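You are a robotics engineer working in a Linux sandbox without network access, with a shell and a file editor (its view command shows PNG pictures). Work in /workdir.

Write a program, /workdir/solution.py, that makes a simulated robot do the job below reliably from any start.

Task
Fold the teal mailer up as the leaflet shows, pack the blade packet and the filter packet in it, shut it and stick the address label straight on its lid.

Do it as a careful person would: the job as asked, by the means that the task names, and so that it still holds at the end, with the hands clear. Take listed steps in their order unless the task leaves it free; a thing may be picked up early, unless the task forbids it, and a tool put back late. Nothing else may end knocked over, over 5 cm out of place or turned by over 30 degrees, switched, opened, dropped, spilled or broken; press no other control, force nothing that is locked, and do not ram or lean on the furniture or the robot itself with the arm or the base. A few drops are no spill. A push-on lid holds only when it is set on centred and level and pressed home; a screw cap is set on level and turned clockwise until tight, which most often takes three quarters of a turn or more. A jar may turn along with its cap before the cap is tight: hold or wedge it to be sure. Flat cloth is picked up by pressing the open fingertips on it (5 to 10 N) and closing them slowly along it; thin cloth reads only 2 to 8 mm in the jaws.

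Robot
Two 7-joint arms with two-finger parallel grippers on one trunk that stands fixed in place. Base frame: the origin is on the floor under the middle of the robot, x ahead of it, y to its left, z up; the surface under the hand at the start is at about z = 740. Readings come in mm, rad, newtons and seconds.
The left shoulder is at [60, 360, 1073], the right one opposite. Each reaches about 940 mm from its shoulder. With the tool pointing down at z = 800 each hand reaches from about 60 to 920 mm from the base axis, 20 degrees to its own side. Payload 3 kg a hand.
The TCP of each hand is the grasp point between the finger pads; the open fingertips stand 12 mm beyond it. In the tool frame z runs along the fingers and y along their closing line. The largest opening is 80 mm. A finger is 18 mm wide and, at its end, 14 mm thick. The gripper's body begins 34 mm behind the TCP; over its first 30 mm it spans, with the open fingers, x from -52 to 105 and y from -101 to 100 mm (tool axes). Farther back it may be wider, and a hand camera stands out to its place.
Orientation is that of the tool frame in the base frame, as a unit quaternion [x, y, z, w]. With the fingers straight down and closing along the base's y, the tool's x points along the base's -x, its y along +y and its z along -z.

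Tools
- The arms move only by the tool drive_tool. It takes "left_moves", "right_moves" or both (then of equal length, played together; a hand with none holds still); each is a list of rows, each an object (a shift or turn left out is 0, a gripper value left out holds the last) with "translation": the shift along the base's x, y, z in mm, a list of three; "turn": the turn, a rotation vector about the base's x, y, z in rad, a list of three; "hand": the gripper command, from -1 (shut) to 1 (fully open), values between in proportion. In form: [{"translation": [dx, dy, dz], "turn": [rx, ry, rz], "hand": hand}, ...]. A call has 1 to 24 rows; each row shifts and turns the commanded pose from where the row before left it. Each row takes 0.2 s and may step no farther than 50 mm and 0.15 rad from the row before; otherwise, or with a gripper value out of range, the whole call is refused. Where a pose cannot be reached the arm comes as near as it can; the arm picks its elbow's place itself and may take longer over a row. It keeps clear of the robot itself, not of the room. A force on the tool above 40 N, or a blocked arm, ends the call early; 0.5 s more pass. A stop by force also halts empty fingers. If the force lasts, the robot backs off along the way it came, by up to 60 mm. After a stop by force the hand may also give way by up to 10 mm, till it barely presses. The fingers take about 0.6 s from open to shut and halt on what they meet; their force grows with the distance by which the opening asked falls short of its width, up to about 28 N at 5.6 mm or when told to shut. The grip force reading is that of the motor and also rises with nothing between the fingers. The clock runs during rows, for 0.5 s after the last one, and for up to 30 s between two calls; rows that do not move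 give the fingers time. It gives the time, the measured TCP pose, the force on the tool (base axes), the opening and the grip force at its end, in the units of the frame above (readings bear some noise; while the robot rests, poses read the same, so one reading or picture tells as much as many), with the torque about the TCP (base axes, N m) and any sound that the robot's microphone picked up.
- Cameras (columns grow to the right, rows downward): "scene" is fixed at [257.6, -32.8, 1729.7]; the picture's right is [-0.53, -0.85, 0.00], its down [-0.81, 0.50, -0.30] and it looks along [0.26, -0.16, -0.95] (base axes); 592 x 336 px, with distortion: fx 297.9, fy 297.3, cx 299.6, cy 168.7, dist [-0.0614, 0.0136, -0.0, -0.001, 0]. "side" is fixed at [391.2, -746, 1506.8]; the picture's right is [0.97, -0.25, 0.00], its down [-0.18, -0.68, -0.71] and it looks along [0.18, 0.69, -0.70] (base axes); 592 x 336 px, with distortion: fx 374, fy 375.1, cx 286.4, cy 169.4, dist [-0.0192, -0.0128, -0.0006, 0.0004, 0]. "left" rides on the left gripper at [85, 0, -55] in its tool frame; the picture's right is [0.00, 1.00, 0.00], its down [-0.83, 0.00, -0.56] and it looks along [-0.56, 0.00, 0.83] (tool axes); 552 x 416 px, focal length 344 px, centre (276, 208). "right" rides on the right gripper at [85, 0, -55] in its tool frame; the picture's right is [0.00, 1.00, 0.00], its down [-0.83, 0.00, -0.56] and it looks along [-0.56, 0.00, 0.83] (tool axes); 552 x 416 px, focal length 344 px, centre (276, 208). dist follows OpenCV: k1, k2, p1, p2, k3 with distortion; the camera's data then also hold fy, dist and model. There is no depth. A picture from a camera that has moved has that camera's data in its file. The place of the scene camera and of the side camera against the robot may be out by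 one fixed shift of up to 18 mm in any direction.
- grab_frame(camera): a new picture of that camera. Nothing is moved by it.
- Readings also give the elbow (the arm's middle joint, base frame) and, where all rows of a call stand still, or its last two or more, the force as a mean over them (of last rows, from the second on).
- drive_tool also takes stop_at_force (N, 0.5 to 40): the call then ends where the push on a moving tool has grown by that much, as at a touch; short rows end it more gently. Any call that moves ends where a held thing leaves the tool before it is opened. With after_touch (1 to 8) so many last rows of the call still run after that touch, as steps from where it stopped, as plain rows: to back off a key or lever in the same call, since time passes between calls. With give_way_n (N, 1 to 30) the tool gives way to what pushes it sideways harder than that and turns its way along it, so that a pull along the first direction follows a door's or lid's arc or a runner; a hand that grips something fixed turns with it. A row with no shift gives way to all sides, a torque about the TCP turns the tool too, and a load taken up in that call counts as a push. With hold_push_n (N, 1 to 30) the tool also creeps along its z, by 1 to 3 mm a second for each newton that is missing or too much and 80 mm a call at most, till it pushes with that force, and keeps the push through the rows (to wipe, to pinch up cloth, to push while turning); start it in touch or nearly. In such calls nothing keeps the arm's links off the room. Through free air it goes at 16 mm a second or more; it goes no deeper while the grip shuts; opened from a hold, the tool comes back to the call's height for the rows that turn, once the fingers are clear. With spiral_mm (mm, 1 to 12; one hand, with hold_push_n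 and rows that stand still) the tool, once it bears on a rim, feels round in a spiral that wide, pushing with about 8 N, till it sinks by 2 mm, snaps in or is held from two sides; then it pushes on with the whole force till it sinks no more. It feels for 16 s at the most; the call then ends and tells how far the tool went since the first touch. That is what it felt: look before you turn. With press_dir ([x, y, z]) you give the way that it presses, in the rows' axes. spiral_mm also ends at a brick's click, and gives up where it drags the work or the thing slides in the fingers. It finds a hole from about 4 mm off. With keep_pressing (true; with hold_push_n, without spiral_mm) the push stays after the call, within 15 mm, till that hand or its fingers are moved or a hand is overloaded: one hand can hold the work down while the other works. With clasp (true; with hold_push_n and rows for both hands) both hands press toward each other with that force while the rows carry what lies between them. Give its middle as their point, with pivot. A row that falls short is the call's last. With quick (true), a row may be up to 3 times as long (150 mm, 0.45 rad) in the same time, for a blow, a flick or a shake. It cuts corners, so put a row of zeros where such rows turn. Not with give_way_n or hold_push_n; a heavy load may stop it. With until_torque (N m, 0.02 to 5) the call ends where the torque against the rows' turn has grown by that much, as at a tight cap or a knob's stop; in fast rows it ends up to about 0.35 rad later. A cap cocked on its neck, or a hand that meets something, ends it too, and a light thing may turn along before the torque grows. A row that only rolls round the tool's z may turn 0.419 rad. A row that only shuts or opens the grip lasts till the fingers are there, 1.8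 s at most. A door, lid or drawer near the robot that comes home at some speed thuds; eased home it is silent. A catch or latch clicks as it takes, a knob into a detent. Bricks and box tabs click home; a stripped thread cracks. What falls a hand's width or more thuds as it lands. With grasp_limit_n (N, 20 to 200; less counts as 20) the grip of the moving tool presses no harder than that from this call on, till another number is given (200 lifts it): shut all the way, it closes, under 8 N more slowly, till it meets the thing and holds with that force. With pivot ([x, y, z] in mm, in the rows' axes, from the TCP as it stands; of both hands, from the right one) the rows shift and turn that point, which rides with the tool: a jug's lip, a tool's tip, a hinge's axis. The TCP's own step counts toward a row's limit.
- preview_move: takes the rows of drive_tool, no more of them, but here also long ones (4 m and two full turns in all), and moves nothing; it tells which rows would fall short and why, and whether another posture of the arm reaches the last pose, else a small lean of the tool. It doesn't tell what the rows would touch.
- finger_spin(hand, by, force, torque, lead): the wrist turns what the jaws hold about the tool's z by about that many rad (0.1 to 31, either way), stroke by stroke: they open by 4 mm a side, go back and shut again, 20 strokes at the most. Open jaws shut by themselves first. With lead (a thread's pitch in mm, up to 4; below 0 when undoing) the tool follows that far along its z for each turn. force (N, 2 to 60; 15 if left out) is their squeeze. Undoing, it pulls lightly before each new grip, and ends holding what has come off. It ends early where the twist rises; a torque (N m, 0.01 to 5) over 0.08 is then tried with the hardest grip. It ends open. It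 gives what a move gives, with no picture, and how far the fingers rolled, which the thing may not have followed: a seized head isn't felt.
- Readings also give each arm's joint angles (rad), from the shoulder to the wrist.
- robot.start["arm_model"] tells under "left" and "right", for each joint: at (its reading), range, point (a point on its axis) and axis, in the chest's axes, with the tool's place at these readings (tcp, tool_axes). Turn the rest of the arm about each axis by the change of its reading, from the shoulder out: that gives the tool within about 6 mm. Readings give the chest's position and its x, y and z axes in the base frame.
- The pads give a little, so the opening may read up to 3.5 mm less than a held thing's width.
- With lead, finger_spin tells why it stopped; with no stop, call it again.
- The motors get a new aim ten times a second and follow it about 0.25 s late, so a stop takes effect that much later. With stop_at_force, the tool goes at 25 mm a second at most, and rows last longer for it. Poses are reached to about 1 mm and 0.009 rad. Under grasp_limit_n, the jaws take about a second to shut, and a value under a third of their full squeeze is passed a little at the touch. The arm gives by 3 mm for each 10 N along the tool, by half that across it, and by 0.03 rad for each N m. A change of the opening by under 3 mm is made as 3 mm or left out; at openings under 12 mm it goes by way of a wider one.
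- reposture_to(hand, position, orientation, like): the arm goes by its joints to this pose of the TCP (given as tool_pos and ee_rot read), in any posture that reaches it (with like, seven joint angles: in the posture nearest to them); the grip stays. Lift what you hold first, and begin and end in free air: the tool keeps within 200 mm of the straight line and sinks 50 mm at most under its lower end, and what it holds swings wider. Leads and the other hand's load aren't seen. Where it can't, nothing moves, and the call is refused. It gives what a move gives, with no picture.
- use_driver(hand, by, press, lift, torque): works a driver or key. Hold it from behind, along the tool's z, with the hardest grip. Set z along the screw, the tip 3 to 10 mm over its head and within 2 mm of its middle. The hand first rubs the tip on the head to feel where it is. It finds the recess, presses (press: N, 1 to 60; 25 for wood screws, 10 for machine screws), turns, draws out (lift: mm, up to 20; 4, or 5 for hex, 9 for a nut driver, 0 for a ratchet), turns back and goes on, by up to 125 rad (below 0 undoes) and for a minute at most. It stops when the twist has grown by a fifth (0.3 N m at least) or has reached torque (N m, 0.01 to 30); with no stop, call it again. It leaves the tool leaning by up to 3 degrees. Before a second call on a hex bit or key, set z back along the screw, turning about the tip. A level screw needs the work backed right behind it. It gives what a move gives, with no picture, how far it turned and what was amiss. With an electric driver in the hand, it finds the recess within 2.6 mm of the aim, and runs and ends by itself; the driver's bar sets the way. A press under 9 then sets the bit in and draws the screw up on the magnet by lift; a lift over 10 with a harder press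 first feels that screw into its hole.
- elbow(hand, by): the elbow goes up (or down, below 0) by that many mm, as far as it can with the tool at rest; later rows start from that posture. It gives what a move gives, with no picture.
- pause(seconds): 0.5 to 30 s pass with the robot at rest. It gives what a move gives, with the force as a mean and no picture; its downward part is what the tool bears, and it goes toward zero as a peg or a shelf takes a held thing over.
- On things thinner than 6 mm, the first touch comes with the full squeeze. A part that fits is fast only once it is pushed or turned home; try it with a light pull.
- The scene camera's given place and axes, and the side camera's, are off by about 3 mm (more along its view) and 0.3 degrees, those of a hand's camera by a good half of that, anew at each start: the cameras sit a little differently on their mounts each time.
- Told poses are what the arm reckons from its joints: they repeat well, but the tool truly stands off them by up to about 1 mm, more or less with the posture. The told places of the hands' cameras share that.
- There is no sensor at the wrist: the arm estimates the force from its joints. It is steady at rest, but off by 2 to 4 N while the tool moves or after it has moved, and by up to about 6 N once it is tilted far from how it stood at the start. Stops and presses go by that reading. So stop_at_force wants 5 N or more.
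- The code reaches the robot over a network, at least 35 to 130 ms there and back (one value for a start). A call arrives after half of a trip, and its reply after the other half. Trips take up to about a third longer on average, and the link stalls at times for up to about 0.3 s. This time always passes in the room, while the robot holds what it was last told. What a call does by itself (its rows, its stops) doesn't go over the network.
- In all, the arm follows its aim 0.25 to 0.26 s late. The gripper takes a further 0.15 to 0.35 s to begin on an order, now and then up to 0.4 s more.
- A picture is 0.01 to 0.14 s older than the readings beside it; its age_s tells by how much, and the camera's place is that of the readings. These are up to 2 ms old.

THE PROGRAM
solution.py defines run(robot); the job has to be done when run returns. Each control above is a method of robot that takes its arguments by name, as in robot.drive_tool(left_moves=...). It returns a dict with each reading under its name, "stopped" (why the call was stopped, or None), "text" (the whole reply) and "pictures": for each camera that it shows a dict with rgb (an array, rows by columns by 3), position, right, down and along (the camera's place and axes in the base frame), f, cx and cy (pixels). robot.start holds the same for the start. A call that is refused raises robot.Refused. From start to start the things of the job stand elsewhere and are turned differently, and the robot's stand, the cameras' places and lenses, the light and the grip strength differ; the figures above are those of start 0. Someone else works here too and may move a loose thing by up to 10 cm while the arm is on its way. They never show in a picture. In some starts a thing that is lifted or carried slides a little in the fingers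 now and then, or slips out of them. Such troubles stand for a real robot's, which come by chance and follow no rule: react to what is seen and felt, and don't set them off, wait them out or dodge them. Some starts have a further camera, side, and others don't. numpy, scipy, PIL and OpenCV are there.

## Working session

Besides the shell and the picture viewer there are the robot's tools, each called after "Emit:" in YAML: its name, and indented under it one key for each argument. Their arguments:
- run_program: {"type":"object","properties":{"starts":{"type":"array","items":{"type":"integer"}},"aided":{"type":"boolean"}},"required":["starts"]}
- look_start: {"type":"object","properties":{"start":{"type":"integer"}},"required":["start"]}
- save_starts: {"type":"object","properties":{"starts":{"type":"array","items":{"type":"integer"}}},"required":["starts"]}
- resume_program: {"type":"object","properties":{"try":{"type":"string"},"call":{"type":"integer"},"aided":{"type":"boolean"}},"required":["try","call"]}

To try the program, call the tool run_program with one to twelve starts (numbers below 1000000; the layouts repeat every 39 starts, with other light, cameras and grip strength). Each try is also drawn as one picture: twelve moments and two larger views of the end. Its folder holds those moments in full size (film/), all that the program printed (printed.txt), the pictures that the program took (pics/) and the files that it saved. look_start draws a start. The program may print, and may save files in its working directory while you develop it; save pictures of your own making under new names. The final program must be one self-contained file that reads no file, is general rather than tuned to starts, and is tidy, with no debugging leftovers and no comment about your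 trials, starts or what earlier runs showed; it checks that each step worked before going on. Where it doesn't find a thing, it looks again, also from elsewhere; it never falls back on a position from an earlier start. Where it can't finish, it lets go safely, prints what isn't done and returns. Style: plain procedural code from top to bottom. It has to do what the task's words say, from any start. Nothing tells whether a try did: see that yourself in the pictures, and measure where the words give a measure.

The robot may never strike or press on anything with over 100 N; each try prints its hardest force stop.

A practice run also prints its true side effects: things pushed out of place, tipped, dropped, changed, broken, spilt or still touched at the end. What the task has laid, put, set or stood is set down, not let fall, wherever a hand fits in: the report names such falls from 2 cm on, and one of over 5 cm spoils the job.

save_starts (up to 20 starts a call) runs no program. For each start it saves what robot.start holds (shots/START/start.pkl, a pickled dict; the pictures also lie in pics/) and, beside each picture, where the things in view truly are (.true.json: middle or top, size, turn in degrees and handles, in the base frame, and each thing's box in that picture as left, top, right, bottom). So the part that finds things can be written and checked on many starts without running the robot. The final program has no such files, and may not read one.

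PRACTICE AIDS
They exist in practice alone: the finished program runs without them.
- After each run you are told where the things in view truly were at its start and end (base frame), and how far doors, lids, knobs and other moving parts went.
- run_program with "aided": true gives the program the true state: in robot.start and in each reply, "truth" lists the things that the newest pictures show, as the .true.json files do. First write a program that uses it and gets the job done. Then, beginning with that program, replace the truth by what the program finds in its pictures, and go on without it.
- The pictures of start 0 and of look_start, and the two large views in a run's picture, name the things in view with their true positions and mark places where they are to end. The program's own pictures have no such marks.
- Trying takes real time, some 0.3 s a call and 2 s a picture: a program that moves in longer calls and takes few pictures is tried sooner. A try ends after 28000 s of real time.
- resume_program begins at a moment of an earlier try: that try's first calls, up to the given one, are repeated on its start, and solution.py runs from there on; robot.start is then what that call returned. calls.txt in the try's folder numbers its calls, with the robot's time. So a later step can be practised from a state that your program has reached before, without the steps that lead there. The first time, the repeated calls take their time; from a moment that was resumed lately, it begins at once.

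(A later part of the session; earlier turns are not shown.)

```bash
cd /workdir; wc -l src/*.py; cat src/a_base.py
```

```text
  379 src/a_base.py
  282 src/a_fit.py
  315 src/b_vision.py
  669 src/c_steps.py
   64 src/d_run.py
   93 src/z_dev.py
 1802 total
"""Fold the teal mailer, pack the two packets in it, shut it and stick the address label on its lid.

Lengths are in mm and angles in degrees. The steps are written in a work frame that lies on the table under
the thing at hand. For the mailer, u runs along the middle of its base and v towards its lid; s is +1 or -1
for the side at +u or -u. A pose on the table is (x, y, yaw) in the robot's base frame.
"""
import cv2
import numpy as np
from scipy.spatial.distance import cdist
from scipy.spatial.transform import Rotation as Rot

TABLE = 740.0
STAND = 165.0  # x of the front of the robot's own stand, whose top is level with the table
HANDS = ('left', 'right')
OTHER = {'left': 'right', 'right': 'left'}
OUTWARD = {'left': 1, 'right': -1}
FINGERTIP = np.array([0.0, 0.0, 12.0])
CAMERA_PLACE = np.array([85.0, 0.0, -55.0])
CARD = 3.0
PACKETS = {'blade': (110, 34), 'filter': (62, 42)}

# Arm postures (joint angles, alike for both arms) that leave room for the other arm.
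SURVEYING = [-0.3, 0.0, 0.5, 2.0, 1.0, 0.8, 1.2]
LOOKING = [-0.6, 0.0, 0.9, 2.2, 0.1, 0.9, -1.3]
CAGING = [-0.4, 0.7, 0.7, 2.0, -0.6, 0.7, -0.8]
NUDGING = [0.2, 0.9, 0.3, 1.5, -0.9, 1.0, -0.6]
UNDER_EDGE = [1.0, 0.5, -0.2, 2.2, -1.7, 0.4, -0.6]
HOLDING_FAR = [0.2, 1.1, 0.4, 1.2, 0.0, 1.5, 0.5]
TURNING = [0.3, 0.2, 0.3, 2.3, 0.5, 0.5, 1.7]
TURNING_FAR = [1.9, 1.0, -1.4, 2.0, 1.1, 1.2, 1.6]
HOOKING = [-0.4, 0.3, 0.5, 2.3, 0.7, 0.6, 1.1]
PINCHING_TUCK = [-0.6, 0.5, 1.0, 2.4, -0.3, 0.4, -1.0]
LIFTING_TUCK = [-0.8, 0.7, 1.3, 2.4, -1.2, 0.3, 0.0]
HOLDING_BASE = [-0.6, 0.7, 1.1, 2.0, -0.8, 1.0, -2.3]
PINCHING_WALL = [-0.7, 0.6, 1.1, 2.1, -0.2, 0.7, -1.3]
PINCHING_EAR = [-0.7, 0.3, 0.9, 2.4, 0.0, 0.5, -1.2]
ROLLING = [-0.8, 1.0, 1.0, 2.2, -0.6, 0.4, -2.6]
BEHIND_LID = [-0.1, 0.7, 0.8, 2.3, -2.2, 0.8, 0.8]
OVER_FEEDER = [0.0, 0.3, 0.0, 2.0, 0.0, 0.9, 0.3]
PRESSING_LABEL = [0.3, 0.9, 0.3, 1.3, 0.1, 1.4, -2.6]
# Skews of the right hand at the label's end, each with its posture, best first.
LABEL_GRIPS = [(-30, [0.1, 0.4, 0.1, 2.3, -2.1, 0.6, 0.9]), (-45, [0.6, 0.4, -0.6, 2.3, -2.1, 0.6, 0.9]),
               (15, [-1.0, 0.7, 1.0, 2.3, -1.2, -0.3, -0.7]), (-15, [-1.2, 0.7, 1.0, 2.3, 1.8, 0.2, -0.7]),
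               (-15, [0.5, -0.9, -1.6, 2.9, -2.5, 0.1, -0.7])]

S = {}


class Trouble(Exception):
    """A step did not go as planned."""


# ---------------------------------------------------------------- shapes

def vec(*values):
    return np.array(values, float)


def unit(v):
    return np.asarray(v, float) / np.linalg.norm(v)


def about(axis, degrees):
    return Rot.from_rotvec(np.radians(degrees) * np.asarray(axis, float))


def about_u(degrees):
    return about((1, 0, 0), degrees)


def about_z(degrees):
    return about((0, 0, 1), degrees)


def wrap(degrees, period=360):
    return (degrees + period / 2) % period - period / 2


def rectangle(u0, u1, v0, v1):
    return [(u0, v0), (u1, v0), (u1, v1), (u0, v1)]


def placed(pose, points):
    return about_z(pose[2]).apply(np.c_[points, np.zeros(len(points))])[:, :2] + pose[:2]


def mailer_panels():
    """Each panel of the flat blank: its parent, a point of its crease, the crease's axis and its outline."""
    tuck = [(72, 216.6), (72, 247), (69.5, 257), (62.5, 264.8), (52, 267.7)]
    notch = [(10.5, -110.3), (7.4, -102.9), (0, -99.8), (-7.4, -102.9), (-10.5, -110.3)]
    panels = {
        'base': (None, None, None, rectangle(-88.2, 88.2, -54, 54)),
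        'front': ('base', (0, -54), (-1, 0), [(-85.5, -110.3), (-85.5, -54), (85.5, -54), (85.5, -110.3)] + notch),
        'back': ('base', (0, 54), (1, 0), rectangle(-85.5, 85.5, 54, 112)),
        'lid': ('back', (0, 112), (1, 0), rectangle(-77.3, 77.3, 112, 216.6)),
        'tuck': ('lid', (0, 216.6), (1, 0), tuck + [(-u, v) for u, v in tuck[::-1]])}
    ear = [(85, 56.5), (132, 57), (135, 60), (135, 93), (110, 107), (85, 108.7)]
    wing = [(77, 115), (87, 116.7), (100.3, 125.3), (113.7, 139), (126, 158.7), (126, 192), (77, 208.7)]
    for s in (1, -1):
        for name, parent, crease, outline in (
                ('front ear', 'front', 85, [(u, -v) for u, v in ear]),
                ('back ear', 'back', 85, ear),
                ('outer', 'base', 88.2, rectangle(88.2, 147, -54.5, 54.5)),
                ('top', ('outer', s), 146.3, rectangle(146.3, 153.1, -51, 51)),
                ('inner', ('top', s), 153.1, [(153.1, -51), (208.8, -47.5), (208.8, 47.5), (153.1, 51)]),
                ('wing', 'lid', 77, wing)):
            panels[name, s] = (parent, (s * crease, 0), (0, -s), [(s * u, v) for u, v in outline])
    return panels


PANELS = mailer_panels()
FOLDS = [name for name in PANELS if name != 'base']


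def panel_frames(folds):
    """The rotation matrix and shift that take each panel's flat (u, v, 0) to its place under these folds."""
    frames = {}
    for name, (parent, crease, axis, _) in PANELS.items():
        if parent is None:
            frames[name] = (np.eye(3), vec(0, 0, CARD / 2))
            continue
        R, t = frames[parent]
        fold = cv2.Rodrigues(np.radians(folds.get(name, 0)) * vec(*axis, 0))[0]
        point = vec(*crease, 0)
        frames[name] = (R @ fold, t + R @ (point - fold @ point))
    return frames


def on_panel(name, folds, spot, off=0):
    R, t = panel_frames(folds)[name]
    return t + R @ vec(*spot, off)


def finger_points(gap=0):
    """Points on the skin of the two fingers, from the middle of their tips, in tool axes."""
    points = []
    for back in np.arange(0, 37, 1.5):
        taper = max(0, back - 18)
        points += [(x * (9 + taper / 9), y * (14 + taper * 2 / 3 + gap / 2), -back)
                   for x in np.linspace(-1, 1, 7) for y in np.linspace(-1, 1, 9) if abs(x) == 1 or abs(y) == 1]
    return np.array(points)


def touching(name, folds, spot, R, gap=0):
    """Where the shut fingertips stand when they just touch a panel's outer face over this spot."""
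    Rp, tp = panel_frames(folds)[name]
    skin = R.apply(finger_points()) @ Rp + vec(*spot, 0)
    outline = np.array(PANELS[name][3], np.float32)
    over = [cv2.pointPolygonTest(outline, (float(u), float(v)), False) >= 0 for u, v, _ in skin]
    return tp + Rp @ vec(*spot, -(CARD / 2 + gap + skin[over, 2].max()))


# ---------------------------------------------------------------- work frame and tool poses

def use_frame(pose):
    S['origin'], S['axes'] = vec(pose[0], pose[1], TABLE), about_z(pose[2])


def to_base(p):
    return S['origin'] + S['axes'].apply(p)


def to_frame(p):
    return S['axes'].inv().apply(p - S['origin'])


def side(hand):
    """The sign of u on this hand's side."""
    return OUTWARD[hand] * (1 if S['axes'].apply([1, 0, 0])[1] > 0 else -1)


def pointing(along, camera):
    """The tool's orientation from the direction of its fingers and the rough direction of its camera."""
    z = unit(along)
    x = unit(camera - z * np.dot(camera, z))
    return Rot.from_matrix(np.c_[x, np.cross(z, x), z])


def tool(camera, lean=0, towards=0, s=1):
    """A tool that points down with its camera at one azimuth and leans towards another; s = -1 mirrors it."""
    if s < 0:
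        camera, towards = 180 - camera, 180 - towards
    upright = pointing((0, 0, -1), about_z(camera).apply([1, 0, 0]))
    return about(about_z(towards).apply([0, 1, 0]), lean) * upright


def at(p, R, gap=None):
    """The waypoint that puts the fingertips at p of the work frame, with that opening."""
    R = S['axes'] * R
    return to_base(p) - R.apply(FINGERTIP), R, gap


def tip(hand):
    p, R = S['aim'][hand]
    return to_frame(p + R.apply(FINGERTIP))


def attitude(hand):
    return S['axes'].inv() * S['aim'][hand][1]


def shifted(hand, step=(0, 0, 0), gap=None):
    return at(tip(hand) + step, attitude(hand), gap)


def swung(hand, pivot, turn):
    return at(vec(*pivot) + turn.apply(tip(hand) - pivot), turn * attitude(hand))


def raised(height):
    return vec(0, 0, height)


# ---------------------------------------------------------------- motion

def from_any(places, attempt):
    """Make an attempt from each of these places in turn, until one succeeds."""
    for place in places[:-1]:
        try:
            return attempt(place)
        except Trouble as trouble:
            print(f'Trying from elsewhere: {trouble}')
    return attempt(places[-1])


def call(control, **arguments):
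    try:
        S['reply'] = getattr(S['robot'], control)(**arguments)
    except S['robot'].Refused as refusal:
        raise Trouble(f'{control} was refused: {refusal}')
    S['clicks'] += S['reply']['text'].partition('heard:')[2].count('click')
    return S['reply']


def reading(hand, name):
    return np.array(S['reply'][f'{hand}_{name}'], float)


def take_aim(hands):
    """Let the next rows start from where the hands are."""
    for hand in hands:
        S['aim'][hand] = (reading(hand, 'tool_pos'), Rot.from_quat(reading(hand, 'ee_rot')))


def rows_for(ways, step, turn):
    """Cut the hands' waypoints into rows, so that the hands pass their waypoints together."""
    rows = {hand: [] for hand in ways}
    poses = {hand: S['aim'][hand] for hand in ways}
    for i in range(max(map(len, ways.values()))):
        legs = {}
        for hand, way in ways.items():
            (p0, R0), (p1, R1, gap) = poses[hand], way[min(i, len(way) - 1)]
            legs[hand], poses[hand] = (p1 - p0, (R1 * R0.inv()).as_rotvec(), gap), (p1, R1)
        n = int(max(max(np.linalg.norm(dp) / step, np.linalg.norm(dr) / turn) for dp, dr, _ in legs.values())) + 1
        for hand, (dp, dr, gap) in legs.items():
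            row = {'translation': (dp / n).tolist(), 'turn': (dr / n).tolist()}
            if gap is not None:
                row['hand'] = float(np.clip(gap / 40 - 1, -1, 1))
            rows[hand] += [row] * n
    return rows, poses


def move(ways, step=40, turn=0.13, rest=0, **options):
    """Move each hand of `ways` through its waypoint or list of waypoints, and rest for some rows."""
    ways = {hand: way if isinstance(way, list) else [way] for hand, way in ways.items()}
    rows, ends = rows_for(ways, step, turn)
    rows = {f'{hand}_moves': own + [{}] * rest for hand, own in rows.items()}
    for first in range(0, max(map(len, rows.values())), 24):
        reply = call('drive_tool', **{key: own[first:first + 24] for key, own in rows.items()}, **options)
        if reply['stopped'] or 'out of reach' in reply['text']:
            take_aim(HANDS)
            raise Trouble(reply['stopped'] or 'a pose was out of reach')
    S['aim'].update(ends)
    for hand in ways:
        if 'hold_push_n' in options:
            S['pressing'].add(hand)
            take_aim([hand])
        elif hand in S['pressing'] and np.linalg.norm(reading(hand, 'ft_force')) < 6:
            S['pressing'].discard(hand)
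            take_aim([hand])


def move_pressing(ways, newtons, **options):
    move(ways, hold_push_n=newtons, press_dir=[0, 0, -1], **options)


def press(hand, newtons, rows=4, keep=False):
    move_pressing({hand: shifted(hand)}, newtons, rest=rows - 1, keep_pressing=keep)


def lower_onto(hand, waypoint):
    """Go towards the waypoint until the hand, or what it holds, bears on something."""
    try:
        move({hand: waypoint}, stop_at_force=9)
    except Trouble as trouble:
        if 'as was asked' not in str(trouble):
            raise


def holds_packet():
    return reading('left', 'finger_gap') > 8 and reading('left', 'finger_force') > 10


def grip(hand, gap, rows=3, **options):
    move({hand: shifted(hand, gap=gap)}, rest=rows, **options)


def dwell(seconds):
    call('pause', seconds=seconds)


def rise(hands, height=200):
    low = {hand: shifted(hand, raised(height - tip(hand)[2])) for hand in hands if tip(hand)[2] < height - 20}
    if low:
        move(low, step=48)


def repose(hand, waypoint, posture):
    """Take a hand to a waypoint in free air, or to a place near it, with its arm in the given posture."""
    def attempt(step):
        return call('reposture_to', hand=hand, position=(waypoint[0] + step).tolist(),
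                    orientation=waypoint[1].as_quat().tolist(), like=posture)

    rise([hand])
    reply = from_any([(0, 0, 0), (20, 0, 0), (-20, 0, 0), (45, 0, 5), (0, 0, 35), (-45, 0, 5)], attempt)
    take_aim([hand])
    if reply['stopped']:
        raise Trouble(reply['stopped'])


def arrive(hand, p, R, gap, posture, out=60):
    """Come to p from high up and a little outside it, with the arm in the given posture."""
    repose(hand, at(vec(p[0] + side(hand) * out, p[1], max(200, p[2])), R), posture)
    move({hand: at(p, R, gap)}, step=48)


def let_go(hand, gap=40):
    grip(hand, gap)
    move({hand: shifted(hand, attitude(hand).apply([0, 0, -80]))})


def pinch(hand, p, R, posture, gap=44, out=60):
    """Come along the fingers and shut them on a panel at p."""
    arrive(hand, p + R.apply([0, 0, -85]), R, gap, posture, out)
    move({hand: at(p, R)}, step=20)
    grip(hand, 0, 4)
    check_card(hand)


def check_card(hand):
    if not 0.8 < reading(hand, 'finger_gap') < 6:
        raise Trouble('the card is not between the fingers')


def hold_down(hand, spot, R, gap, newtons, posture):
    """Press the fingertips on flat card and keep them pressing."""
    p = vec(*spot, CARD - R.apply(finger_points(gap))[:, 2].min())
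    arrive(hand, p + raised(90), R, gap, posture)
    move({hand: at(p + raised(22), R)}, step=25)
    move({hand: at(p + raised(2), R)}, step=4)
    press(hand, newtons, 6, keep=True)


def withdraw():
    """Set down what is held, open the hands a little and take them up, clear of the work."""
    take_aim(HANDS)
    low = sorted((hand for hand in HANDS if tip(hand)[2] < 180), key=lambda hand: -tip(hand)[2])
    try:
        if holds_packet():
            lower_onto('left', shifted('left', raised(6 - tip('left')[2])))
        for hand in low:
            gap = reading(hand, 'finger_gap')
            if gap > 0.8:
                grip(hand, max(30, gap + 8))
        for hand in low:
            move({hand: shifted(hand, attitude(hand).apply([0, 0, -80]))}, step=20)
            rise([hand])
    except Trouble as trouble:
        print('While backing off:', trouble)
```

```bash
cd /workdir; cat src/c_steps.py
```

```text
# ---------------------------------------------------------------- moving the mailer

def mid_lane(yaw):
    """The pose at which the flat blank, turned to this yaw, lies in the middle of the free part of the table."""
    corners = placed(vec(0, 0, yaw), [corner for *_, outline in PANELS.values() for corner in outline])
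    middle = (corners.min(0) + corners.max(0)) / 2
    return vec(S['edge'] + 188 - middle[0], S['lane'] - middle[1], yaw)


def route(goal, turn):
    """The poses through which the mailer goes to the goal while it turns by so much."""
    yaw = S['pose']['mailer'][2]
    if abs(turn) < 10:
        return [goal]
    return [mid_lane(yaw + k * turn) for k in np.linspace(0, 1, int(abs(turn) / 12) + 2)] + [goal]


def riding(hand, poses, lift=0):
    """The waypoints that keep a hand in its place on the mailer as that goes through these poses."""
    p, R, way = tip(hand), attitude(hand), []
    for pose in poses:
        use_frame(pose)
        way.append(at(p + raised(lift), R))
    use_frame(S['pose']['mailer'])
    return way


def now_at(pose):
    S['pose']['mailer'] = vec(*pose)
    use_frame(pose)


def feeder_rim():
    corners = placed(S['pose']['feeder'], [(-60, 59), (-60, -59), (-25, -83), (25, -83), (60, -59), (60, 59)])
    return np.concatenate([np.linspace(a, b, 20) for a, b in zip(corners, np.roll(corners, 1, 0))])


def feeder_reach(x0, x1):
    """The largest y that the feeder and its label take up between these two x."""
    x, y = feeder_rim().T
    return max(y[(x > x0) & (x < x1)], default=-1000)


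def room_for_caging():
    u, v, _ = np.array([to_frame(vec(x, y, TABLE)) for x, y in feeder_rim()]).T
    u, v = u * side('right'), np.abs(v - 125)
    return not ((u < 250) & (v < 35) | (u < 168) & (v < 118)).any()


def skim(hands):
    """Feel for the table with the fingertips and leave them just clear of it, lower than the card's top."""
    move_pressing({hand: shifted(hand) for hand in hands}, 5, rest=4)
    if any(tip(hand)[2] + attitude(hand).apply(finger_points())[:, 2].min() > 2.2 for hand in hands):
        raise Trouble('a finger has come down on the card')
    level = {hand: tip(hand) + raised(1.4) for hand in hands}
    move({hand: shifted(hand, raised(4)) for hand in hands}, rest=1)
    move({hand: at(level[hand], attitude(hand)) for hand in hands})


def nudge_from_feeder():
    """Push the flat blank away from the feeder by the end of a back ear, with the hand leaning clear of the feeder."""
    s = side('right')
    R = tool(0, 30, 180, s)
    stand_by('left', *to_base((0, 60, 0))[:2], 380)
    arrive('right', vec(s * 152, 72, 110), R, 0, NUDGING, out=0)
    check_still_there()
    move({'right': at(vec(s * 152, 72, 7), R)}, step=20)
    skim(['right'])
    move({'right': shifted('right', (-s * 68, 0, 0))}, step=8)
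    move({'right': [shifted('right', (s * 3, 0, 5)), shifted('right', raised(100))]})
    now_at((*to_base((-s * 60, 0, 0))[:2], S['pose']['mailer'][2]))


def push_flat(goal):
    """Cage the flat blank between fingertips in the notches behind its back ears, and slide it."""
    R = {hand: tool(0, s=side(hand)) for hand in HANDS}

    def in_notches(u, v, z):
        return {hand: at(vec(side(hand) * u, v, z), R[hand], 0) for hand in HANDS}

    for hand in HANDS:
        repose(hand, in_notches(160, 125, 220)[hand], CAGING)
    move(in_notches(132, 125, 110))
    check_still_there()
    move(in_notches(132, 125, 2.5), step=20)
    skim(HANDS)
    move({hand: at(vec(side(hand) * 122, 121.5, tip(hand)[2]), R[hand]) for hand in HANDS}, step=5)
    slack = 1.5 if goal[2] < 0 else 4.5
    poses = route(goal + (18, 0, 0), wrap(goal[2] - S['pose']['mailer'][2])) + [goal - (slack, 0, 0)]
    move({hand: riding(hand, poses) for hand in HANDS}, step=7, turn=0.05)
    now_at(goal)
    move({hand: [shifted(hand, (side(hand) * 4, 0, 3)), shifted(hand, (side(hand) * 4, 0, 100))] for hand in HANDS})


def carry(hand, goal, lift=12, turn=0):
    """Lift the pinched mailer a little and set it down at the goal."""
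    way = [shifted(hand, raised(lift))] + riding(hand, route(goal, turn), lift)
    move({hand: way}, step=15, turn=0.09, rest=2)
    now_at(goal)
    move({hand: shifted(hand, raised(-lift))}, step=6, rest=2)
    check_card(hand)


def turn_round(hand, panel, goal):
    """Turn the mailer end for end by its raised front wall or tuck flap."""
    s = side(hand)
    spot = (-s * 40, -91) if panel == 'front' else (-s * 30, 247)
    lean, posture = (20, TURNING) if S['edge'] < 440 else (6, TURNING_FAR)
    slope = 90 - S['folds']['front'] if panel == 'front' else S['folds']['tuck'] - 90
    pinch(hand, on_panel(panel, S['folds'], spot), about_u(slope) * tool(180, lean, 0, s), posture, out=0)
    way = -OUTWARD[hand]
    carry(hand, goal, 20, way * ((goal[2] - S['pose']['mailer'][2]) * way % 360))
    let_go(hand)


def pinch_front(hand, u):
    s, fold = side(hand), S['folds']['front']
    p = on_panel('front', S['folds'], (s * u, -88))
    pinch(hand, p, about_u(90 - fold) * tool(0, 26, 0, s), PINCHING_WALL)


def pinch_tuck(hand, u, lean, posture):
    s, fold = side(hand), S['folds']['tuck']
    pinch(hand, on_panel('tuck', {'tuck': fold}, (s * u, 240)), about_u(fold - 90) * tool(0, lean, 0, s), posture)


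def nearer_hand():
    return 'left' if S['lane'] > 0 else 'right'


def bring(x, y, yaw, within=(5, 12, 3)):
    """Have the mailer at this pose, by whatever handle it offers so far."""
    def miss():
        dx, dy, turn = vec(x, y, yaw) - S['pose']['mailer']
        return vec(dx, dy, wrap(turn))

    aim = vec(x, y, yaw)
    for _ in range(6):
        before = np.abs(miss())
        if (before <= within).all():
            return
        handle = 'front' if S['folds']['front'] > 60 else 'tuck' if S['folds']['tuck'] > 60 else None
        if handle is None:
            push_flat(aim) if room_for_caging() else nudge_from_feeder()
        elif before[2] > 90:
            turn_round(nearer_hand(), handle, aim)
        else:
            pinch_front('left', 45) if handle == 'front' else pinch_tuck('left', 20, 20, PINCHING_TUCK)
            carry('left', aim)
            let_go('left')
        look()
        if max(*before, *np.abs(miss())) < 20:
            aim = aim + 0.7 * miss()
    if (np.abs(miss()) > within).any():
        raise Trouble('the mailer does not go where it is put')


# ---------------------------------------------------------------- folding

def bring_over_edge(panel, within=(3, 12, 3)):
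    """Have the front wall or the tuck flap overhang the table's edge, and leave room before the robot's stand."""
    end = S['edge'] - min(26, S['edge'] - STAND - 82)
    bring(*((end + 110.3, S['lane'], -90) if panel == 'front' else (end + 267.7, S['lane'], 90)), within)


def fold_at_edge(panel):
    """Fold the front wall or the tuck flap up from below, where it overhangs the table's edge."""
    bring_over_edge(panel)
    holder = nearer_hand()
    hand = OTHER[holder]
    e, hold, end, most = (-1, 28, -110.3, 137) if panel == 'front' else (1, 146.6, 267.7, 176)
    u, R = 32 * side(hand), tool(-90 * e, 44, 90 * e)
    low = R if S['edge'] > STAND + 125 else tool(-90 * e, 32, 90 * e)

    def under(fold):
        turned = low if fold < 10 else R
        return touching(panel, {panel: fold}, (u, end - e * np.interp(fold, (0, 25), (5, 11))), turned), turned

    def sweep(folds, step):
        move({hand: [at(*under(fold)) for fold in folds]}, step, rest=2)

    entry = under(0)[0] + (0, 4 * e, 0)
    arrive(hand, entry + low.apply([0, 0, -110]), low, 0, UNDER_EDGE)
    hold_down(holder, (12 * side(holder), hold), tool(90 * e, 42, -90 * e), 80, 24, HOLDING_FAR)
    S['hoped'] = {panel: 92, ('front ear', 1): -29, ('front ear', -1): -29} if panel == 'front' else {panel: 104}
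    move({hand: at(entry, low)}, step=12)
    sweep(np.linspace(0, 60, 9), 8)
    sweep(np.linspace(60, most, 13), 10)
    if panel == 'front':
        sweep((145, 152, 159, 163), 2.5)
    dwell(16)
    sweep(np.linspace(max(most, 150), 80 if panel == 'front' else 93, 11), 10)
    move({hand: [shifted(hand, (0, 25 * e, 10)), shifted(hand, (40 * side(hand), 40 * e, 120))],
          holder: [shifted(holder, raised(30)), shifted(holder, raised(120))]})
    look()


def fold_wing(hand):
    """Lift the lid by its tuck flap, get a finger under the wing, lay the lid down again and fold the wing."""
    bring_over_edge('tuck', (12, 14, 5))
    s, holder = side(hand), OTHER[hand]
    wing, R = ('wing', s), tool(180, 46, 0, s)

    def sweep(first, last, step):
        folds = np.linspace(first, last, 8)
        spots = [(s * 114, np.interp(fold, (40, 90), (180, 166))) for fold in folds]
        move({hand: [at(touching(wing, {wing: fold}, spot, R), R) for fold, spot in zip(folds, spots)]}, step)

    arrive(hand, vec(s * 190, 150, 140), tool(180, 30, 0, s), 0, HOOKING, out=20)
    pinch_tuck(holder, 20, 20, PINCHING_TUCK)
    flat = swung(holder, (0, 216.6, CARD / 2), about_u(8))
    move({holder: shifted(holder, raised(45)), hand: at(vec(s * 160, 180, 60), R)}, step=15)
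    move({hand: [at(vec(s * 150, 180, 10), R), at(vec(s * 111, 180, 10), R)]}, step=12)
    move({holder: flat}, step=5)
    press(holder, 14, keep=True)
    S['hoped'] = {wing: 93}
    sweep(45, 100, 12)
    sweep(100, 156, 12)
    dwell(12)
    sweep(156, 90, 15)
    move({hand: [shifted(hand, (s * 20, 0, 10)), shifted(hand, (s * 50, 0, 100))]})
    let_go(holder)
    look()


def fold_back_wall():
    """Tip the lid over the table's edge, then push it up into a tent, so the back wall folds and the lid lies back."""
    overhang = 35
    pinch_tuck('left', 15, 22, LIFTING_TUCK)
    carry('left', vec(S['edge'] + 112 + overhang, S['lane'], 90), 6)
    hold_down('right', (6 * side('right'), -31), tool(-90, 18, -175), 0, 22, HOLDING_BASE)
    offset, R = tip('left') - vec(0, 216.6, CARD / 2), attitude('left')

    def tent(back, slope, wrist):
        crease = on_panel('lid', {'back': back, 'lid': slope - back}, (0, 216.6))
        return at(crease + about_u(wrist).apply(offset), about_u(wrist) * R)

    def on_edge(back):
        a = np.radians(back)
        return -np.degrees(np.arctan2(58 * np.sin(a), 58 + overhang - 58 * np.cos(a)))

    seesaw = [tent(back, on_edge(back), wrist) for back, wrist in ((4, -4), (8, -8), (12, -12), (16, -15), (20, -17))]
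    S['hoped'] = {'back': 73, 'lid': -78}
    move_pressing({'left': seesaw}, 7, step=2)
    move({'left': [tent(30, -30, -20), tent(45, -30, -22), tent(60, -27, -24)]}, step=4, rest=1)
    move({'left': [tent(80, -21, -24), tent(100, -12, -22), tent(120, -3, -18), tent(139, 5, -14)]}, step=8)
    dwell(15)
    move({'left': [tent(120, 2, -10), tent(100, 0, -5), tent(80, 2, 0)]}, step=10, rest=2)
    let_go('left')
    move({'right': shifted('right', raised(110))}, step=25)
    look()


def bring_for_side(room):
    """Have the mailer near the middle, with so much room between its centre and the feeder."""
    x = min(550, S['edge'] + 235)
    bring(x, max(-40, feeder_reach(x - 70, x + 130) + 262, feeder_reach(x - 30, x + 45) + room), 90, (12, 15, 4))


def fold_back_ear(hand):
    s = side(hand)
    ear = ('back ear', s)

    def holding(fold):
        Rp, tp = panel_frames({'back': 86, ear: fold})[ear]
        return tp + Rp @ vec(s * 114, 91, 0), pointing(Rp @ vec(-s * 0.15, -1, 0), Rp @ vec(s, 0, 0))

    start = S['folds'][ear]
    p, R = holding(start)
    wide = p + (0, (86 - S['folds']['back']) * 0.6, 0)
    arrive(hand, wide + raised(80), R, 56, PINCHING_EAR)
    move({hand: at(wide, R)}, step=20)
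    move({hand: at(p, R, 0)}, rest=4)
    check_card(hand)
    S['hoped'][ear] = 78
    move({hand: [at(*holding(fold)) for fold in np.linspace(start, 135, 10)[1:]]}, rest=2)
    dwell(4)
    move({hand: [at(*holding(fold)) for fold in (120, 105, 90, 80)]})
    S['folds'][ear] = S['hoped'].pop(ear)
    grip(hand, 24)
    move({hand: shifted(hand, raised(70))})


def fold_front_ear(hand):
    s = side(hand)
    ear, R = ('front ear', s), tool(-90, 10, 0, s)
    folds = [-40] + list(range(-25, 141, 15)) + [152]
    way = [touching(ear, {'front': S['folds']['front'], ear: fold}, (s * 122, -87), R, 5 * (fold == -40))
           for fold in folds]
    move({hand: at(way[0] + raised(80), R, 0)})
    move({hand: at(way[0], R)}, step=25)
    S['hoped'][ear] = 85
    move({hand: [at(p, R) for p in way[1:]]}, step=12, rest=2)
    dwell(3)
    move({hand: [at(p, R) for p in way[-2:6:-1]] + [at(way[7] + (s * 4, 0, 70), R)]}, step=20)


def fold_ears(hand):
    bring_for_side(240)
    s, holder = side(hand), OTHER[hand]
    pinch_front(holder, 56 if hand == 'left' else 52)
    press(holder, 10, keep=True)
    if S['folds']['back ear', s] < 55:
        fold_back_ear(hand)
    if S['folds']['front ear', s] < 55:
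        fold_front_ear(hand)
    let_go(holder)
    look()


def pinch_back_upright(hand):
    s = side(hand)

    def holding(fold):
        return on_panel('back', {'back': fold}, (s * 83, 90)), about_u(fold - 90) * tool(0, 32, 0, s)

    pinch(hand, *holding(min(S['folds']['back'] + 3, 89)), PINCHING_WALL, 40, out=20)
    move({hand: at(*holding(89))}, step=4, rest=1)


def raise_flap(hand, pivot):
    """Tip the mailer with the holding hand, get a finger under the side flap, set it down and push the flap up."""
    s, holder = side(hand), OTHER[hand]

    def corner(u, z, lean):
        k = np.radians(lean)
        return at(vec(s * (u + 14 * np.cos(k)), -8, z - 14 * np.sin(k)), tool(-90, lean, 0, s), 0)

    def arc(radius, fold, lean):
        return corner(88 + radius * np.cos(np.radians(fold)), radius * np.sin(np.radians(fold)), lean)

    repose(hand, corner(240, 210, 41), ROLLING)
    move({hand: corner(225, 125, 41)})
    flat = shifted(holder)
    tilt = np.degrees((120 if pivot > 100 else 108) / (pivot + 208))
    move({holder: swung(holder, (-s * pivot, 0, 0), about((0, -s, 0), tilt)), hand: corner(222, 66, 41)}, step=12)
    move({hand: arc(107, 38, 41)}, step=12)
    move({holder: flat}, step=5)
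    press(holder, 8, keep=True)
    move({hand: [arc(104, fold, 41 * (90 - fold) / 52) for fold in np.linspace(46, 90, 6)]}, step=12)


def roll_flap(hand):
    """Roll the upright flap over the ears, squeeze it shut and press its tabs into their slots."""
    s = side(hand)

    def astride(u, z, gap):
        return at(vec(s * u, -8, z), tool(-90, s=s), gap)

    S['clicks'] = 0
    move({hand: [astride(91, 98, 10), astride(82, 85, 26), astride(77, 68, 42)]}, step=6)
    move({hand: [astride(77, 50, 42), astride(79, 36, 34), astride(82, 28, 26)]}, step=5)
    move({hand: astride(82, 21, 26)}, step=3, rest=2)
    for u, gap in ((82, 16), (84.5, 0), (84, 13)):
        move({hand: astride(u, 20, gap)}, rest=3)
    press(hand, 12)
    for again, gap in enumerate((7, 14, 5, 15, 3, 12)):
        if again < 2 or S['clicks'] < 2:
            grip(hand, gap)
            press(hand, 20 + 2 * again)
    move({hand: shifted(hand, raised(4), 24)}, rest=3)
    move({hand: shifted(hand, raised(80))})


def fold_side(hand):
    bring_for_side(395 if hand == 'right' else 240)
    s, holder = side(hand), OTHER[hand]
    first = not side_locked(holder)
    if first:
        pinch_back_upright(holder)
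    else:
        pinch_front(holder, 52)
    press(holder, 8 if first else 10, keep=True)
    S['hoped'] = {(name, s): 90 for name in ('outer', 'top', 'inner')} | {'back': 89}
    raise_flap(hand, 208 if first else 88)
    roll_flap(hand)
    let_go(holder)
    look()
    if side_locked(hand):
        S['folds'].update({('front ear', s): 90, ('back ear', s): 90})


def side_locked(hand):
    return locked(S['folds'], side(hand))


def ears_in(hand):
    return side_locked(hand) or min(S['folds'][name, side(hand)] for name in ('front ear', 'back ear')) > 55


# ---------------------------------------------------------------- packing

def on_packet(hold, pose, height=0, gap=None):
    """The left hand's waypoint for this hold on a packet that is so high over this pose."""
    use_frame(pose)
    return at(hold['spot'] + raised(height), tool(hold['turn'], *hold['lean']), gap)


def travel(hold, pose, height, gap=None, step=35):
    """Take the left hand over a pose, turning it the way that its wrist allows."""
    (p0, R0), goal = S['aim']['left'], on_packet(hold, pose, height, gap)
    x, y, _ = R0.apply([1, 0, 0])
    turn = camera_azimuth(pose, hold) - (wrap(np.degrees(np.arctan2(y, x)) - 135) + 135)
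    move({'left': [((p0 + goal[0]) / 2, about_z(turn / 2) * R0, gap), goal]}, step=step)


def come_over(name, ways):
    """Bring the open left hand down over a packet, following it in the hand's pictures; gives the hold to use."""
    stand_by('left', *S['pose'][name][:2], 0)
    for _ in range(4):
        planned = S['pose'][name]
        hold, room = best_hold(ways, planned, surroundings(name))
        if room < 0 < hold['gap']:
            raise Trouble(f'there is no room for the hand at the {name} packet')
        for height in (125, 45):
            travel(hold, S['pose'][name], height, 80)
            try:
                read_packet(name, [photograph('left')], S['pose'][name], 110)
            except Trouble:
                continue
            if np.abs(S['pose'][name] - planned).max() > 12:
                move({'left': shifted('left', raised(125 - height))})
                break
        else:
            move({'left': on_packet(hold, S['pose'][name], 24, hold['gap'])}, step=15, rest=3)
            return hold
    raise Trouble(f'the {name} packet does not lie still')


def leave_packet(name, pose):
    S['pose'][name] = pose
    move({'left': shifted('left', raised(115))}, step=30)
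    grip('left', 80)
    try:
        read_packet(name, [photograph('left')], pose, 60)
    except Trouble:
        look_for_packet(name)


def drag_clear(name):
    """Draw a packet out of a tight place with the fingertips on its top."""
    hold = come_over(name, drags())
    spot = roomier_spot(name, hold)
    move({'left': on_packet(hold, S['pose'][name], 3)}, step=8)
    press('left', 6, 6)
    move_pressing({'left': on_packet(hold, spot, tip('left')[2] - hold['spot'][2])}, 6, step=6)
    leave_packet(name, spot)


def check_packet_held():
    if not holds_packet():
        raise Trouble('the packet is not in the fingers')


def take_packet(name, plain):
    hold = come_over(name, holds(name, plain))
    move({'left': on_packet(hold, S['pose'][name])}, stop_at_force=12)
    grip('left', 0, 4)
    check_packet_held()
    move({'left': shifted('left', raised(26))}, step=15)
    return hold


def set_packet_down(hold, pose, height):
    check_packet_held()
    lower_onto('left', on_packet(hold, pose, height))
    grip('left', reading('left', 'finger_gap') + 8, 4)


def easy_to_take(name, plain):
    """Whether there is room to grip a packet; a plain grip is one that also fits into the mailer."""
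    return best_hold(holds(name, plain), S['pose'][name], surroundings(name))[1] > 4


def lies_handy(name):
    """Whether a packet is out of the mailer's way and can be taken up for packing."""
    return at_pose(S['pose'][name], packet_points(name, 0))[:, 1].min() > S['lane'] + 234 and easy_to_take(name, True)


def move_aside(name):
    """Lay a packet on bare table beside the lane."""
    if not easy_to_take(name, False):
        drag_clear(name)
    hold = take_packet(name, False)
    spot = free_spot(name, hold)
    travel(hold, spot, 28)
    set_packet_down(hold, spot, 0.5)
    leave_packet(name, spot)


def bring_for_packing():
    x = min(535, S['edge'] + 215)
    bring(x, max(-40, feeder_reach(x - 100, x + 200) + 170), 90, (15, 20, 6))


def pack(name):
    """Lay the blade packet along the back wall, or the filter packet in front of it."""
    bring_for_packing()
    if not easy_to_take(name, True):
        move_aside(name)
    hold = take_packet(name, True)
    use_frame(S['pose']['mailer'])
    yaw = S['pose']['mailer'][2] - hold['turn'] + (0 if name == 'blade' else 90)
    beside, inside, in_place = (vec(*to_base((u, v, 0))[:2], yaw) for u, v in
                                ([(175, -10), (0, 2), (0, 28)] if name == 'blade' else [(150, -20), (0, -14), (0, -14)]))
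    height = 50 if S['pose'][name][1] > beside[1] else 130
    if height > 50:
        move({'left': on_packet(hold, S['pose'][name], height)})
    travel(hold, beside, height)
    move({'left': [on_packet(hold, beside, 90), on_packet(hold, inside, 90), on_packet(hold, inside, 36)]}, step=30)
    set_packet_down(hold, inside, 11)
    move({'left': shifted('left', raised(115))}, step=30)
    use_frame(S['pose']['mailer'])
    if name == 'blade':
        R = tool(90)
        move({'left': at(vec(0, -32, 127), R, 40)})
        move({'left': at(vec(0, -32, 45), R)}, step=20)
        move({'left': at(vec(0, -32, 16.5), R)}, stop_at_force=12)
        move({'left': at(vec(0, 2, 16.5), R)}, step=6, rest=1)
        move({'left': [shifted('left', (0, -5, 0)), shifted('left', (0, -5, 120))]}, step=30)
    S['pose'][name] = in_place
    look()
    look_for_packet(name)


def packed(name):
    use_frame(S['pose']['mailer'])
    u, v, _ = np.abs(to_frame(vec(*S['pose'][name][:2], TABLE)))
    return u < 65 and v < 45


# ---------------------------------------------------------------- shutting

def raise_lid():
    """With the left hand on the side wall, swing the lid up by its tuck flap and open the flap out a little."""
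    s = side('right')

    def holding(lid, slope):
        folds = {'back': 91, 'lid': lid, 'tuck': slope - 91 - lid}
        return on_panel('tuck', folds, (s * 28, 234)), about_u(slope - 90) * tool(0, 12, 0, s)

    wall, R = vec(-s * 79, -36, 67.5), tool(0, 48, 0, -s)
    arrive('left', wall + (-s * 10, 0, 50), R, 0, PINCHING_WALL, out=20)
    move({'left': at(wall + raised(3), R)}, step=15)
    press('left', 16, 6, keep=True)
    folds = S['folds']
    start = folds['back'] + folds['lid'] - 91
    p, R = holding(start, folds['back'] + folds['lid'] + folds['tuck'])
    arrive('right', p + R.apply([0, 0, -70]), R, 50, PINCHING_TUCK, out=20)
    move({'right': [at(p + R.apply([0, 0, -14]), R), at(p + R.apply([0, 0, -14]), R, 20)]}, step=20, rest=2)
    move({'right': at(p, R)}, step=8)
    grip('right', 0)
    check_card('right')
    S['hoped'] = {'lid': 91, 'tuck': 88}
    lids = [lid for lid in range(-72, 37, 12) if lid > start + 5]
    move({'right': [at(*holding(lid, np.interp(lid, (-72, -48, -36), (110, 126, 128)))) for lid in lids]}, step=15)
    move({'left': [shifted('left', (-s * 6, 0, 12)), shifted('left', (-s * 90, 0, 60))]}, step=20)
    move({'right': [at(*holding(lid, 128)) for lid in (45, 55)]}, step=12)


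def shut_lid():
    """Hold the lid between the left fingers, bend the tuck flap in behind the front wall and press the lid home."""
    bring_for_packing()
    s = side('right')
    R = tool(-90, 34, -90)

    def astride(lid, back=0):
        on_lid, behind = on_panel('lid', {'back': 91, 'lid': lid}, (-s * 25, 154), -CARD / 2), vec(-s * 25, 55.5, 45)
        span = behind - on_lid
        R = about_u(np.degrees(np.arctan2(span[2], span[1]))) * tool(0, 10, 0, -s)
        return (on_lid + behind) / 2 - R.apply([0, 0, back + 1.5]), R, np.linalg.norm(span)

    def on_tuck(lid, tuck, v, gap=0):
        return at(touching('tuck', {'back': 91, 'lid': lid, 'tuck': tuck}, (s * 10, v), R, gap), R, 0)

    def on_lid(lid, gap=0):
        return at(touching('lid', {'back': 91, 'lid': lid}, (s * 10, 203), R, gap), R, 0)

    raise_lid()
    arrive('left', *astride(55, 50), BEHIND_LID)
    move({'left': at(*astride(55, 10))}, step=20)
    move({'left': at(*astride(55))}, step=3)
    let_go('right', 60)
    move({'right': on_tuck(55, 40, 254.6, 25)})
    move({'right': [on_tuck(55, tuck, 254.6) for tuck in (45, 58, 70, 82, 94, 106, 116, 126)]}, step=8, rest=1)
    move({'left': [at(*astride(lid)) for lid in (60, 65, 70)],
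          'right': [on_tuck(*place) for place in ((60, 126, 253.6), (65, 122, 248.6), (70, 116, 242.6))]}, step=3, rest=1)
    move({'right': [shifted('right', (0, -18, 8)), shifted('right', (0, -18, 45)), on_lid(70, 10)]}, step=15)
    move({'right': [on_lid(lid) for lid in (70, 76, 82, 88)]}, step=4)
    press('right', 12, 8)
    dwell(10)
    move({'left': shifted('left', attitude('left').apply([0, 0, -80]))}, step=25)
    move({'right': shifted('right', raised(14))}, step=3, rest=3)
    move({'right': shifted('right', raised(120))}, step=15)
    look()


# ---------------------------------------------------------------- the label

def in_reach(hand, way):
    rows, _ = rows_for({hand: way}, 1000, 1)
    return 'out of reach' not in S['robot'].preview_move(**{f'{hand}_moves': rows[hand]})['text']


def come_to_label():
    """Find a skew of the right hand and a posture of its arm from which the label can be taken."""
    for skew, posture in LABEL_GRIPS:
        R = about(about_u(-40).apply([0, 0, 1]), skew) * tool(0, 50, -90)
        try:
            repose('right', at(vec(0, -70, 200), R), posture)
        except Trouble:
            continue
        if in_reach('right', [at(vec(0, v, z), R) for v, z in ((-50, 90), (-50, 72), (-20, 72), (-10, 200))]):
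            return R
    raise Trouble('the label is out of reach')


def peel_label():
    """Pinch the end of the label that sticks out of the feeder, and peel it off upwards."""
    use_frame(look_at_label())
    R = come_to_label()
    move({'right': at(vec(0, -50, 90), R, 24)})
    move({'right': [at(vec(0, -50, 75), R), at(vec(0, -22, 75), R)]}, step=10, rest=1)
    move({'right': at(vec(0, -22, 83), R)}, step=3, rest=1)
    grip('right', 0, 6, grasp_limit_n=20)
    move({'right': [at(vec(0, v, z), R) for v, z in ((-21, 87), (-20, 92), (-17, 103), (-10, 125))]}, step=2, rest=1)
    move({'right': shifted('right', raised(75))})
    return R


def lay_label():
    """Lay the label's far end on the lid, press it there and let go of the near end."""
    R, finger = peel_label(), tool(90, 35, 90)
    use_frame(label_place())
    repose('left', at(vec(-30, 60, 200), finger), PRESSING_LABEL)
    repose('right', at(vec(60, -40, 220), R), LABEL_GRIPS[0][1])
    move({'right': at(vec(0, -9, 160), R), 'left': shifted('left', gap=80)}, step=30, rest=4)
    u, v, turn = read_held_label(photograph('left'))
    back = about_z(-turn)

    def righted(*p):
        return at(back.apply(vec(*p) - (u, v, 0)), back * R)

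    move({'right': righted(0, -9, 106), 'left': shifted('left', gap=0)}, step=10)
    move({'right': righted(0, -21, 78), 'left': at(vec(0, 30, 110), finger)}, step=4, rest=2)
    move({'left': [at(vec(0, 20, 80), finger), at(vec(0, 20, 66), finger)]}, step=8)
    press('left', 10, 6, keep=True)
    across = attitude('right').apply([0, 7, 0])
    move({'right': shifted('right', across * np.sign(across[2]), 14)}, rest=4)
    move({'right': [shifted('right', (0, -30, 0)), shifted('right', (10, -60, 50))]}, step=4)
    move({'left': shifted('left', raised(20)), 'right': shifted('right', (150, 0, 110))}, step=20)
    look()


def dab_label():
    """Press the label down all over, lifting the fingertips clear between presses."""
    use_frame(label_on_lid())
    finger = tool(90, 10, 90)
    repose('left', at(vec(0, 20, 200), finger), PRESSING_LABEL)
    move({'left': at(vec(0, 20, 90), finger, 0)}, rest=3)
    for v in (19, 31, 6, -6, -19, -31):
        for u in (-10, 10):
            move({'left': [at(vec(u, v - 7, 74), finger), at(vec(u, v - 7, 65), finger)]}, step=10)
            press('left', 8, 5)
            move({'left': shifted('left', raised(13))}, step=15)
    move({'left': shifted('left', raised(70))}, step=15)
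    S['dabbed'] = True
    look()
```

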